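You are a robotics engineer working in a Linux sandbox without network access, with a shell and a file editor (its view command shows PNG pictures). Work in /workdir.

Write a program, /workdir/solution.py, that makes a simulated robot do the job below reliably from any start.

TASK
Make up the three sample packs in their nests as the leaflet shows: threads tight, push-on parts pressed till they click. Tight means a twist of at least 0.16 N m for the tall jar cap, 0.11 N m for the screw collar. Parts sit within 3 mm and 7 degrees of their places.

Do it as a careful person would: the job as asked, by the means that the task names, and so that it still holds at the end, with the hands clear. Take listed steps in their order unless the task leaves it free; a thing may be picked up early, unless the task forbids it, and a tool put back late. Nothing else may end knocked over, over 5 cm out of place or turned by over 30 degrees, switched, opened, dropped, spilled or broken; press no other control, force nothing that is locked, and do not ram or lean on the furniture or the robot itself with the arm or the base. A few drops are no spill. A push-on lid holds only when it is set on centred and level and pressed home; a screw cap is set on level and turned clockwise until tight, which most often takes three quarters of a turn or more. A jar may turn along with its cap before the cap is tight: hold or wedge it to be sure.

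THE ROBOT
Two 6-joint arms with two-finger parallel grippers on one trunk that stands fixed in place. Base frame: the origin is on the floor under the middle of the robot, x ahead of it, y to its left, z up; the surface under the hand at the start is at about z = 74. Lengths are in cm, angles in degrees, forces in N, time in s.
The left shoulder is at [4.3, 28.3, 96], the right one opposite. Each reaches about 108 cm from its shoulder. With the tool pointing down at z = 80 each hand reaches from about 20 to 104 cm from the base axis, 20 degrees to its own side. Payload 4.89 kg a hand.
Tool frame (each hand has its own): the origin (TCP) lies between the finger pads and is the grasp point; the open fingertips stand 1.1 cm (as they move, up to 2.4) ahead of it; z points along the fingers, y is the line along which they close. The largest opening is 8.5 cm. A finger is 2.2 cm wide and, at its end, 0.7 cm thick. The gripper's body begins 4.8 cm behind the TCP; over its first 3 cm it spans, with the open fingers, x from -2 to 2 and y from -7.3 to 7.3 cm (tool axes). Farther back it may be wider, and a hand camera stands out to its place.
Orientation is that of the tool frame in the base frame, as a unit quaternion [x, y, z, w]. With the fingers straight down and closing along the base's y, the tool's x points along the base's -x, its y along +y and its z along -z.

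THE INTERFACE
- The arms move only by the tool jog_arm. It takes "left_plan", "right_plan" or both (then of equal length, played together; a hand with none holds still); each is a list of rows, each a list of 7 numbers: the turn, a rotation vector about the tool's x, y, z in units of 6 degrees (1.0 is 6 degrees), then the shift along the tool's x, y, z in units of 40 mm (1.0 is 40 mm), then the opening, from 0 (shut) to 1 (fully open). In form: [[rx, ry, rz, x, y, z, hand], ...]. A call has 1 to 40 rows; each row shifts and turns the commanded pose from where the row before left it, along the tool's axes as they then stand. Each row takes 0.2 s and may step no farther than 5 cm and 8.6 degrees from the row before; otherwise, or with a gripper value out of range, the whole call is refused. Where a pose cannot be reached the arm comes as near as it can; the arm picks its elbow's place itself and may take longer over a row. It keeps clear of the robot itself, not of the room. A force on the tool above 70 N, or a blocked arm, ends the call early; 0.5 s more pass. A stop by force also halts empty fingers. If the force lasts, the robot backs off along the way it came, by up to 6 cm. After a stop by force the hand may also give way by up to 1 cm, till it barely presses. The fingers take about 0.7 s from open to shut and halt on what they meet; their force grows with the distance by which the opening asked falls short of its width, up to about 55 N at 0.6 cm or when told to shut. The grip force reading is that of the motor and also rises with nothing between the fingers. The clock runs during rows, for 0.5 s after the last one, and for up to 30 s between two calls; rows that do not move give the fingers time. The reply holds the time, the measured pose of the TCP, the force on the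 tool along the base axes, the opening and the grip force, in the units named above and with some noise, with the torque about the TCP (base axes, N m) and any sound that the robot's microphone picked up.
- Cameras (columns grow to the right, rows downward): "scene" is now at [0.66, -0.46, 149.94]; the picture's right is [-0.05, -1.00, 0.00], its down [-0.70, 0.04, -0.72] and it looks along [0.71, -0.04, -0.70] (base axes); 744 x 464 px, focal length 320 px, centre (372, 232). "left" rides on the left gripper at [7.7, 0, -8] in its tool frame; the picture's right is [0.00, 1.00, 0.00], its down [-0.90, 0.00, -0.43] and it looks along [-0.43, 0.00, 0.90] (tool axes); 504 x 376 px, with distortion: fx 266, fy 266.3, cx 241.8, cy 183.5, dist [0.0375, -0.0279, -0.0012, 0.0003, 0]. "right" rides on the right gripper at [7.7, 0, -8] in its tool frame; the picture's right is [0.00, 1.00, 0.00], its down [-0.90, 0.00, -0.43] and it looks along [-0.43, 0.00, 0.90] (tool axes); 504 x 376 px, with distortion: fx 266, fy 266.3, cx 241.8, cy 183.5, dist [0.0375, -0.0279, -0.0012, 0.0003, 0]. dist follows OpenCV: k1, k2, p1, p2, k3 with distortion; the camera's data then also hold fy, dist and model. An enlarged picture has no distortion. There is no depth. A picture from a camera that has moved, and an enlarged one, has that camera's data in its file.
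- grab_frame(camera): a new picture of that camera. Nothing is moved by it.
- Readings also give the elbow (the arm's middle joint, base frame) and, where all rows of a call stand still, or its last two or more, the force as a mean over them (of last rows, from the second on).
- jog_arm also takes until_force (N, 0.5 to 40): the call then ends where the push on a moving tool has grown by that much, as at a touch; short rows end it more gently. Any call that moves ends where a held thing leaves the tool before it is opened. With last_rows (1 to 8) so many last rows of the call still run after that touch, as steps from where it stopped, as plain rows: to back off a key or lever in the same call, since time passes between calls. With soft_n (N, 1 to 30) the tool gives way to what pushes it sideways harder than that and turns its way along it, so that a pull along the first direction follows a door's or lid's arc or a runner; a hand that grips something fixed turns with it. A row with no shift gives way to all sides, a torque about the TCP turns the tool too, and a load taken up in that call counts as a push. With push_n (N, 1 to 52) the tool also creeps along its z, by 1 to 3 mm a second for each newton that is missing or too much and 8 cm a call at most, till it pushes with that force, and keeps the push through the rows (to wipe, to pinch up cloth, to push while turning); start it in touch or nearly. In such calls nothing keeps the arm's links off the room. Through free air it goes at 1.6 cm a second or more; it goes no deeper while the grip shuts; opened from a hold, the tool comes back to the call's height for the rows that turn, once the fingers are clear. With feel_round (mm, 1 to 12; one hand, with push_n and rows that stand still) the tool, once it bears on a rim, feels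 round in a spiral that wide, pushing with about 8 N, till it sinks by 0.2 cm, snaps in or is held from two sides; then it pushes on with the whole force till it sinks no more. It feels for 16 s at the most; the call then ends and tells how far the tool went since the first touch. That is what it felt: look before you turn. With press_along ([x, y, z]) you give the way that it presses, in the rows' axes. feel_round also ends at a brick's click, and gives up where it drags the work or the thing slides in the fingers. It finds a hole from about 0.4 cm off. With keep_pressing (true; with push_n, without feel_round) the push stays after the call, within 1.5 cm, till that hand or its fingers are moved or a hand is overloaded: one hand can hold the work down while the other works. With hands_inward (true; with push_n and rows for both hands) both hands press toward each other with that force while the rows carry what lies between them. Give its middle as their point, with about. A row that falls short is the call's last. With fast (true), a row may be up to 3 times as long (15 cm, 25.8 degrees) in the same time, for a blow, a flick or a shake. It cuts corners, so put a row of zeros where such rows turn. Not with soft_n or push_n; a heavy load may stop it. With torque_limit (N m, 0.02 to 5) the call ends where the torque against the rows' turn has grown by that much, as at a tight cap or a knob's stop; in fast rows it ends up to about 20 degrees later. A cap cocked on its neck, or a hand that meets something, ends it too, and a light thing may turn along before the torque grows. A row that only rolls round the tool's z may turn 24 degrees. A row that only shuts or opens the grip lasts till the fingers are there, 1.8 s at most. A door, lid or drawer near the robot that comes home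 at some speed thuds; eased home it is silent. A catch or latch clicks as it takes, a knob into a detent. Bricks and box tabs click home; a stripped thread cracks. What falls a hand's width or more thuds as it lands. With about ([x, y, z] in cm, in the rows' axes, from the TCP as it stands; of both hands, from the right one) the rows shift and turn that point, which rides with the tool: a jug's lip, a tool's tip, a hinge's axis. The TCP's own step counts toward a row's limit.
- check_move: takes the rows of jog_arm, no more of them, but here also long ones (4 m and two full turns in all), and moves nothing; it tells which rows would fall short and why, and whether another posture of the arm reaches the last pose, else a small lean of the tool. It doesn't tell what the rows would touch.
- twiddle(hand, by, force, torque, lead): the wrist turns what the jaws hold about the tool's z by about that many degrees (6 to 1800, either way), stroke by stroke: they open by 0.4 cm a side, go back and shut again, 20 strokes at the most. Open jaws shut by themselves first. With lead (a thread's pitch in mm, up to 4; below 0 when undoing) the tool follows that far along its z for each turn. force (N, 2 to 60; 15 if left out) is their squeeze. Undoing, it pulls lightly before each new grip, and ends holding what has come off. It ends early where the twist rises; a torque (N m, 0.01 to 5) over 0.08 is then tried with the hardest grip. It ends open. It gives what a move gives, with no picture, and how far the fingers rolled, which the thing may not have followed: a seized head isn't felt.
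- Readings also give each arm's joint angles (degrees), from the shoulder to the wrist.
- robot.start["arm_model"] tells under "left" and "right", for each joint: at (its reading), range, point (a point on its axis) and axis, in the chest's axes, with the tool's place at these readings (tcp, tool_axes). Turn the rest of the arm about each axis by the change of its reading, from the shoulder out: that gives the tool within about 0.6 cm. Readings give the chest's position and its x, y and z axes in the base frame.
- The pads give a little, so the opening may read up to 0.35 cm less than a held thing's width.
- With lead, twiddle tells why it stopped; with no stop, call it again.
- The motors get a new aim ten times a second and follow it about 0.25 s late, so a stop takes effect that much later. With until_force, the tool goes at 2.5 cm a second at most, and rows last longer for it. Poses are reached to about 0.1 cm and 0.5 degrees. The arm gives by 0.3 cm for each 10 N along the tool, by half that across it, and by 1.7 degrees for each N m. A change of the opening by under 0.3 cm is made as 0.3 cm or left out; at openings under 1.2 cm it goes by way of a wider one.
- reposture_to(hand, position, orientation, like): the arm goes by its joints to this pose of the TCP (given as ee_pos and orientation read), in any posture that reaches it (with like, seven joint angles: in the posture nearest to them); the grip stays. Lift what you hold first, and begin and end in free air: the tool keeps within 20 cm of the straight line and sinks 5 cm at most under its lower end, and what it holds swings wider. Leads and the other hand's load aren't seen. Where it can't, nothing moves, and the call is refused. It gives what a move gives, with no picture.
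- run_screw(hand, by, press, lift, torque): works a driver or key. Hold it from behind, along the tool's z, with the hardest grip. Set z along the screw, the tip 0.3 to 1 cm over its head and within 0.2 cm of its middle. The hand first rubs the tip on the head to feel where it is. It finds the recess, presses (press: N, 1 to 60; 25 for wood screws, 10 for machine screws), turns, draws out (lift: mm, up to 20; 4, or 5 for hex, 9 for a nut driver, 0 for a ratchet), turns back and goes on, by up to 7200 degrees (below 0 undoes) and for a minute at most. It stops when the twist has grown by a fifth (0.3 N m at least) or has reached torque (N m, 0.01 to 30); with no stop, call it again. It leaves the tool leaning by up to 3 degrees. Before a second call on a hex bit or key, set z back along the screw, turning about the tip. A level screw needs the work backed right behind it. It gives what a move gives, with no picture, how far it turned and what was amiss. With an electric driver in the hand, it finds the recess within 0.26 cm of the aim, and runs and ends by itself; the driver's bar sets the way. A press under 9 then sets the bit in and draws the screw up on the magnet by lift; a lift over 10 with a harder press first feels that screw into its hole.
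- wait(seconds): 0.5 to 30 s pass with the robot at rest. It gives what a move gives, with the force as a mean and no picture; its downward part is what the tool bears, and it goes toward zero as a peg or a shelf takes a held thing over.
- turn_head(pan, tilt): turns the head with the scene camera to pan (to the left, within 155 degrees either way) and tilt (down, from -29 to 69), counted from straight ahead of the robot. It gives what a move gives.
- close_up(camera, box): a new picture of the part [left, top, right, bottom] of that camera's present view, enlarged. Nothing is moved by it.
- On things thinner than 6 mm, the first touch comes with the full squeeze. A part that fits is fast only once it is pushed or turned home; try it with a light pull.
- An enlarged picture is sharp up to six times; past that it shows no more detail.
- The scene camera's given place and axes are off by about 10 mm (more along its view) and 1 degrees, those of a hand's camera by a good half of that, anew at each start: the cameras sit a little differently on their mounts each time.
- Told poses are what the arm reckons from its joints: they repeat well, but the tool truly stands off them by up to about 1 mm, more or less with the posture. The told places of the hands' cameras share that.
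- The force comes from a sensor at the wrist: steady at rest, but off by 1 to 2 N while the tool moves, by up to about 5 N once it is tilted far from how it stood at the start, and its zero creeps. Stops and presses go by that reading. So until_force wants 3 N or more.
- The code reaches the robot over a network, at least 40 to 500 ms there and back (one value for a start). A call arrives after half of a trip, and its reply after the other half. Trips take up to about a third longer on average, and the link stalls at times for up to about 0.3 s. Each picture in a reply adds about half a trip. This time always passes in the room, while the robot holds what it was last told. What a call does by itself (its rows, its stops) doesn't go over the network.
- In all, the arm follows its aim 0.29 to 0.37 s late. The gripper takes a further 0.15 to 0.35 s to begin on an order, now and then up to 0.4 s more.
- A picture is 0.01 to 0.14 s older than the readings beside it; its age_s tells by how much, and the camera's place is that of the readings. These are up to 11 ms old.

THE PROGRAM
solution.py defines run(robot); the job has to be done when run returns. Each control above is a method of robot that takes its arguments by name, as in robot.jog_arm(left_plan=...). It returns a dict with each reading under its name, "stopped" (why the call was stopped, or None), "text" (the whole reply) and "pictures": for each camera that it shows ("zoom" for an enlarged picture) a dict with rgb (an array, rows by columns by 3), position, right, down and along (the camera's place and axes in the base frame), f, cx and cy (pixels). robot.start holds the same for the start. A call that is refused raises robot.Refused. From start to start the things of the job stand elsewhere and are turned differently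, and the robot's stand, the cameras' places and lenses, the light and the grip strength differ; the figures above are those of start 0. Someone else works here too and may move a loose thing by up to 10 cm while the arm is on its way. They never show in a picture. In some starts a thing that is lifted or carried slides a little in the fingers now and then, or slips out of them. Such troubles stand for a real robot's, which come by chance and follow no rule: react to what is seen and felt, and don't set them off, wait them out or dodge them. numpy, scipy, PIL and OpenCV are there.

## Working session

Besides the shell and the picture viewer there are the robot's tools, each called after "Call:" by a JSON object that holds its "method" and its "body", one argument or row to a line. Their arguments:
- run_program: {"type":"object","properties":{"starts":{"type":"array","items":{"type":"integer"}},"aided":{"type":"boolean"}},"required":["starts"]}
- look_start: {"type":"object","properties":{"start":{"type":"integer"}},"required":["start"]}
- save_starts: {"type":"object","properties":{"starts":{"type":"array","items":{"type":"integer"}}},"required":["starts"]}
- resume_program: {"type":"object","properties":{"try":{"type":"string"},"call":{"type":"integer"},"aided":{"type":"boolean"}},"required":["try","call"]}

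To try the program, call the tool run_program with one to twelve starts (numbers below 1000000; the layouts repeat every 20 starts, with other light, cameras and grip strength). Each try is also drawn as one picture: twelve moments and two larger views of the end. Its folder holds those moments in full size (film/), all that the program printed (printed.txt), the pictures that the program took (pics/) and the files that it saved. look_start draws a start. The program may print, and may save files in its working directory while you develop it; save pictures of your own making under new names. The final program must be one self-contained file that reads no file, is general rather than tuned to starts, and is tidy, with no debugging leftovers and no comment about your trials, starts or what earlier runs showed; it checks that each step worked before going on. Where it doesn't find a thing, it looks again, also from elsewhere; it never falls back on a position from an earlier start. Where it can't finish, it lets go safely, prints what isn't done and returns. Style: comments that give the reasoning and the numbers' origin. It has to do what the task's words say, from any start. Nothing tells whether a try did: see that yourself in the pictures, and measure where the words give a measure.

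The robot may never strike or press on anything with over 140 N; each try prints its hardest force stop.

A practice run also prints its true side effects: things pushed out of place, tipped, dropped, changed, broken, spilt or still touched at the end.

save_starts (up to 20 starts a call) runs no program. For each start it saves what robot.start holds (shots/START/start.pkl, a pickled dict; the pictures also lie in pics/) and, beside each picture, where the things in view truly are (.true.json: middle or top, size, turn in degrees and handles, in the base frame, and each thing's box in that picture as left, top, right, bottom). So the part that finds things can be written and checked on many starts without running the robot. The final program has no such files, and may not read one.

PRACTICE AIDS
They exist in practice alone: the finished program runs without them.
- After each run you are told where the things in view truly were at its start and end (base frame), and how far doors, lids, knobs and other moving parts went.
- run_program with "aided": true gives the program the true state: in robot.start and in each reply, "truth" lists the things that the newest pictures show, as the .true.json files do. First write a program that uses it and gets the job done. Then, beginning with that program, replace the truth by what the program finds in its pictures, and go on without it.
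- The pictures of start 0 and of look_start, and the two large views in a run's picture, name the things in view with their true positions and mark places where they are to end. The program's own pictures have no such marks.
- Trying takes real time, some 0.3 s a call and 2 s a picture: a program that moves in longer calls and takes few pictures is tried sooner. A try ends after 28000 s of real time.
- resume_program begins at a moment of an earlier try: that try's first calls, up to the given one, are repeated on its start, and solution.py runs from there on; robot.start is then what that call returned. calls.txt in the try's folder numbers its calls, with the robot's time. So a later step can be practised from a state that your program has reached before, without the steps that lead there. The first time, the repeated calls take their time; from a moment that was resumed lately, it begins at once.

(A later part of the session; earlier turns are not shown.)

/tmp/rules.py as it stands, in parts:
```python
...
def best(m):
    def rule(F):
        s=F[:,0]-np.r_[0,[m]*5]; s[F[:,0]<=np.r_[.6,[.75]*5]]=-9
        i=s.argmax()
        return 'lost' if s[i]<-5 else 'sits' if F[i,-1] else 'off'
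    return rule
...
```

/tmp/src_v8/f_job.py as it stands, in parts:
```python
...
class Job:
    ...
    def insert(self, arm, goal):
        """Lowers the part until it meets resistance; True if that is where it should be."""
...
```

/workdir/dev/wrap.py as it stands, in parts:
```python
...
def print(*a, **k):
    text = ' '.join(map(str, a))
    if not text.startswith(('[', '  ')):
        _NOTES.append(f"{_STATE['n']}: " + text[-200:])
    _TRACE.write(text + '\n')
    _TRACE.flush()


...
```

```bash
cd /workdir; cat dev/pics.py | head -40; ls runs/052_start910575; ls runs/052_start910575/pics | head -30; cat runs/052_start910575/pics/$(ls runs/052_start910575/pics | grep json | sed -n 30p)
```

```text
"""pics.py RUN lo hi [RUN lo hi]: zoom pictures of a plain run -> /tmp/a.png"""
import glob,cv2,numpy as np,re,sys
ims=[]; a=sys.argv[1:]
for run,lo,hi in zip(a[::3],a[1::3],a[2::3]):
    for f in sorted(glob.glob(f'/workdir/runs/{run}/pics/*zoom*.*g')):
        n=re.findall(r'/(\d+)_',f)[-1]
        if int(lo)<=int(n)<=int(hi):
            im=cv2.resize(cv2.imread(f),(240,180),interpolation=cv2.INTER_AREA)[::-1,::-1].copy()
            cv2.putText(im,run[-3:]+':'+n,(3,14),0,0.5,(0,255,255),1); ims.append(im)
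while len(ims)%6: ims.append(0*ims[0])
cv2.imwrite('/tmp/a.png',np.vstack([np.hstack(ims[i:i+6]) for i in range(0,len(ims),6)]))
calls.txt
film
film.png
pics
printed.txt
solution.py
000_left.json
000_left.png
000_right.json
000_right.png
000_scene.json
000_scene.png
005_scene.json
005_scene.png
006_zoom.json
006_zoom.png
007_zoom.json
007_zoom.png
008_zoom.json
008_zoom.png
009_zoom.json
009_zoom.png
010_zoom.json
010_zoom.png
011_zoom.json
011_zoom.png
014_zoom.json
014_zoom.png
017_zoom.json
017_zoom.png
019_zoom.json
019_zoom.png
022_zoom.json
022_zoom.png
024_zoom.json
024_zoom.png
{"position": [63.06, -0.05, 91.15], "right": [0.0094, 0.9999, 0.0056], "down": [0.9023, -0.0109, 0.4311], "along": [0.4311, 0.001, -0.9023], "f": 630.7, "cx": 250.4, "cy": 15.4, "age_s": 0.082}
```

```bash
cd /workdir; cat > /tmp/sheet.py <<'E'
import sys,glob,os
from PIL import Image, ImageDraw
def sheet(files,out,cols,w=300):
    ims=[]
    for f,l in files:
        im=Image.open(f).convert('RGB'); im=im.resize((w,int(w*376/504))); ImageDraw.Draw(im).text((3,3),l,fill=(255,255,0)); ims.append(im)
    h=ims[0].size[1]; rows=(len(ims)+cols-1)//cols
    S=Image.new('RGB',(cols*w,rows*h))
    for i,im in enumerate(ims): S.paste(im,(i%cols*w,i//cols*h))
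    S.save(out)
if __name__=='__main__':
    fs=[]
    for run,a,b in (('051_start901151',76,111),('052_start910575',70,150)):
        for f in sorted(glob.glob(f'runs/{run}/pics/*.png')):
            n=int(os.path.basename(f)[:3])
            if a<=n<=b: fs.append((f,run[-6:]+' '+os.path.basename(f)[:3]))
    sheet(fs[:30],'/tmp/s1.png',6,260)
E
python /tmp/sheet.py
```

```text
(no output)
```

View /tmp/s1.png

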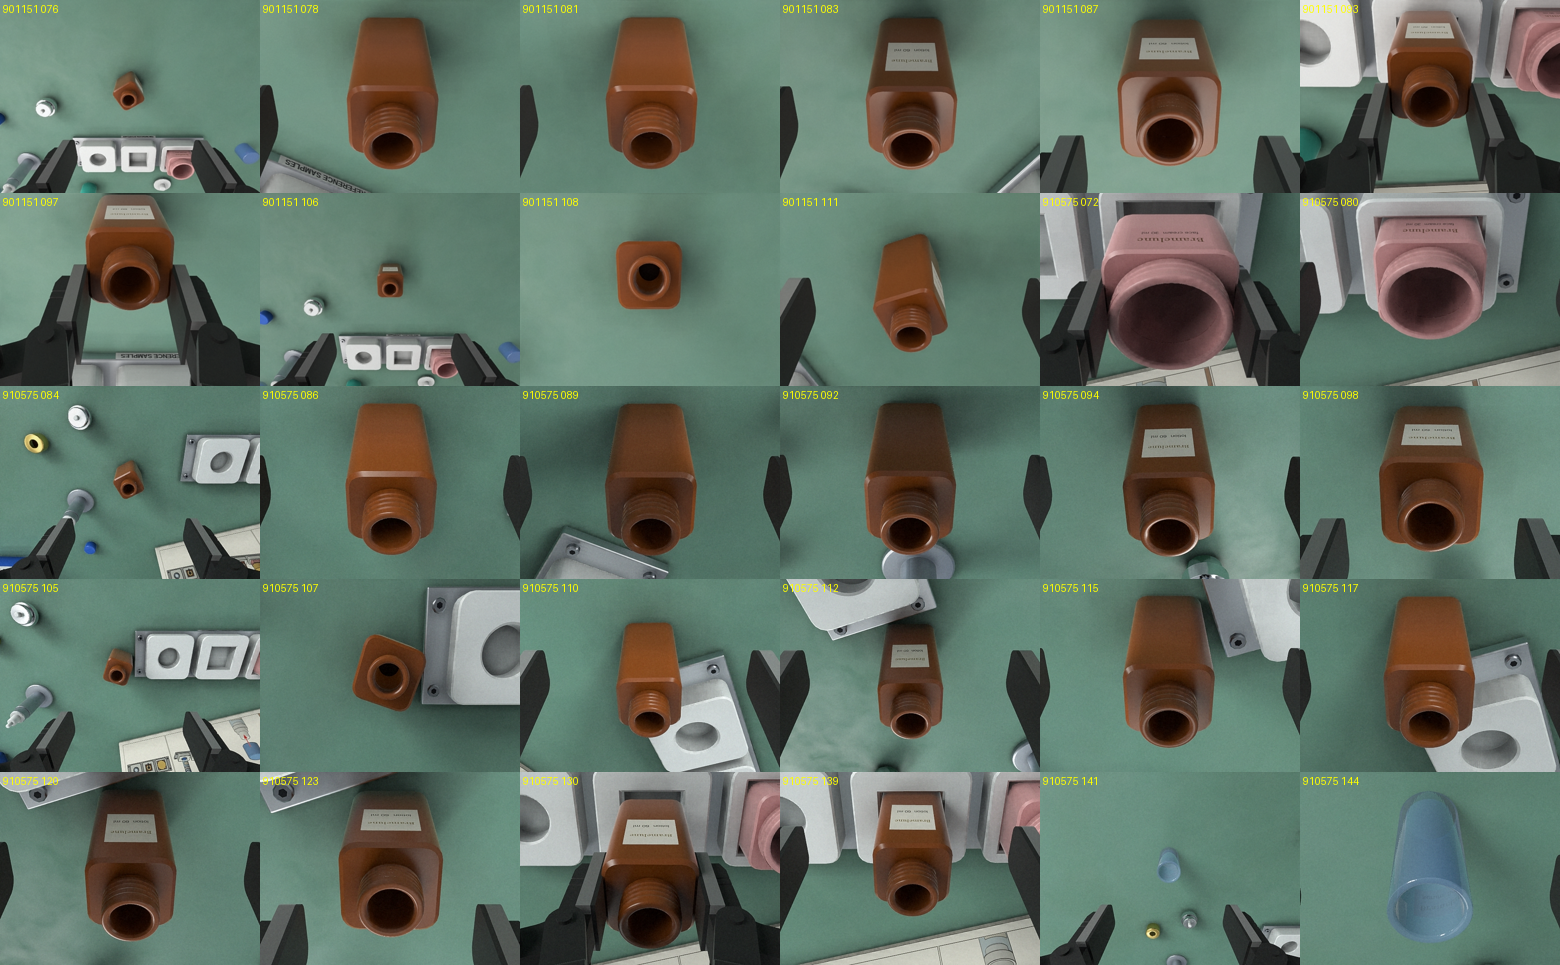

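```bash
cd /workdir; cat > /tmp/hid.py <<'E'
import sys,glob,json,os,numpy as np
sys.path.insert(0,'/tmp'); from sheet import sheet
# try: (x, y of the bottle's nest, parts missing from the true end list)
T={'051_start900141':(63.5,-9,'p'),'051_start900262':(73.5,6,'p'),'051_start900383':(73.5,-9,'pd'),'051_start900404':(68.5,-9,'d'),
'051_start900646':(58.5,-9,'p'),'051_start900767':(68.5,1,'p'),'051_start900888':(63.5,6,'p'),'051_start900909':(73.5,-9,'d'),
'051_start901030':(63.5,-9,'p'),'051_start901151':(68.5,6,'p'),'052_start910212':(63.5,1,'p'),'052_start910333':(78.5,1,'p'),
'052_start910454':(63.5,-9,'ps'),'052_start910575':(73.5,-9,'d'),'052_start910717':(68.5,1,'pa'),'052_start910838':(73.5,-4,'d'),
'052_start911183':(73.5,-9,'pd'),'052_start911307':(68.5,1,'p'),'052_start911429':(73.5,-9,'d')}
P={'p':('piston',-8.6,76.6,0),'d':('dip pump',0,81.4,38),'s':('disc',8.6,80.75,38),'a':('actuator',-8.6,85.9,38)}
fs=[]
for run,(x,y,ks) in T.items():
    for k in ks:
        name,dy,z,ang=P[k]; best=[]
        for f in sorted(glob.glob(f'runs/{run}/pics/*zoom.json')):
            if int(os.path.basename(f)[:3])<140: continue
            c=np.array(json.load(open(f))['position']); v=c-[x,y+dy,z]; d=np.linalg.norm(v)
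            a=np.degrees(np.arccos(v[2]/d))
            ds=(20,22,24) if k=='p' else (17,19,22,25)
            best.append((abs(a-ang)*d/57+min(abs(d-q) for q in ds),f))
        best.sort()
        c=[f for s,f in best if s<best[0][0]+0.25]
        f=min(c)
        fs.append((f[:-4]+'png',f'{run[-6:]} {name} {os.path.basename(f)[:3]}'))
sheet(fs,'/tmp/s2.png',6,260); print(len(fs))
E
python /tmp/hid.py
```

```text
23
```

View /tmp/s2.png

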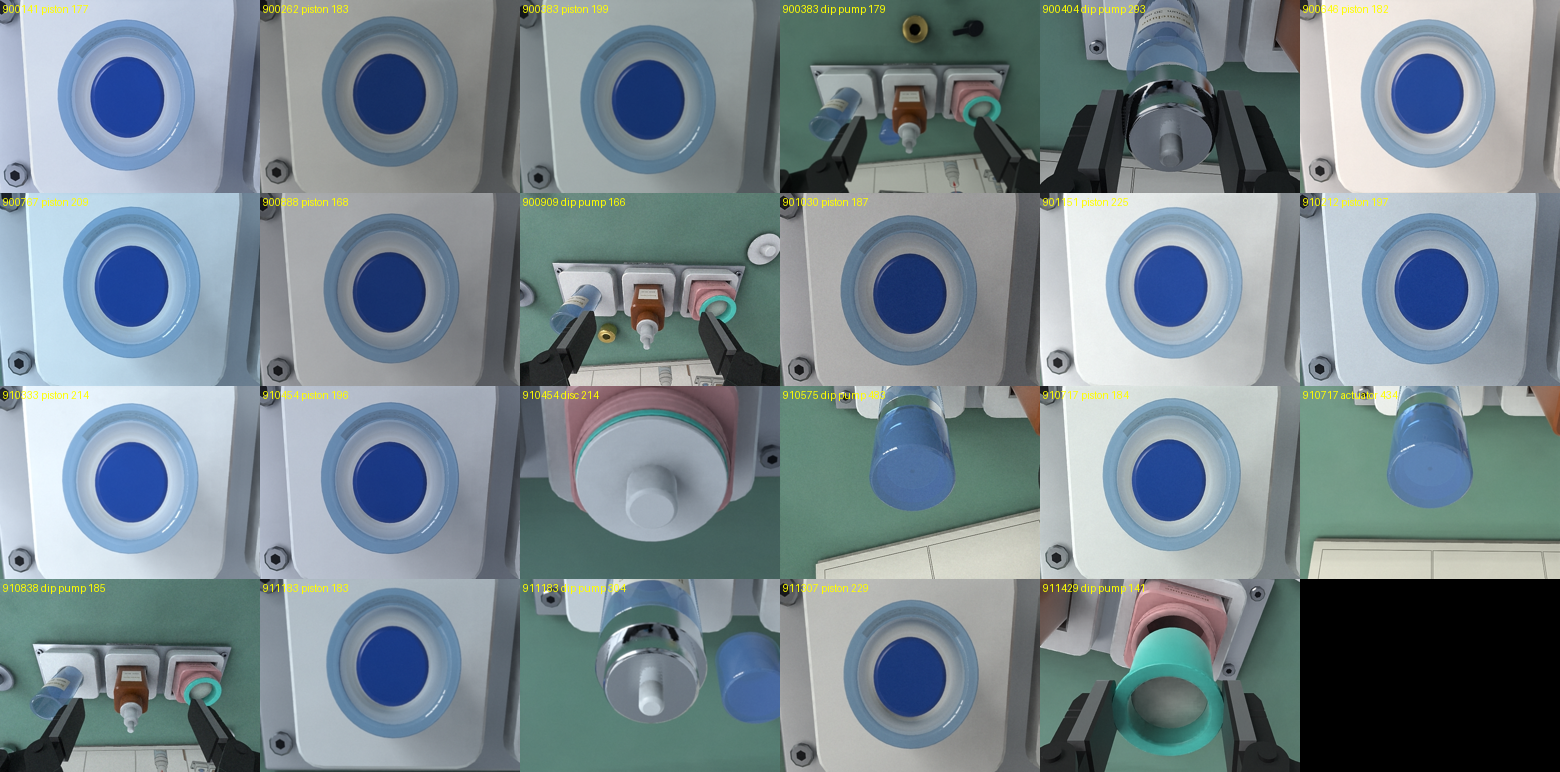

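```bash
cd /workdir; for d in runs/05[12]_*; do cmp -s solution.py $d/solution.py || echo DIFF $d; done; ls -d runs/05[12]_* | wc -l; cat runs/05[12]_*/printed.txt | sed -E 's/the [a-z ]+ is not where/X is not where/' | sort | uniq -c
```

```text
24
     24 all three packs are made up
     11 trying again: X is not where it was
      1 trying again: the square bottle has shifted too far in the fingers
      1 trying again: the square bottle has slipped
```

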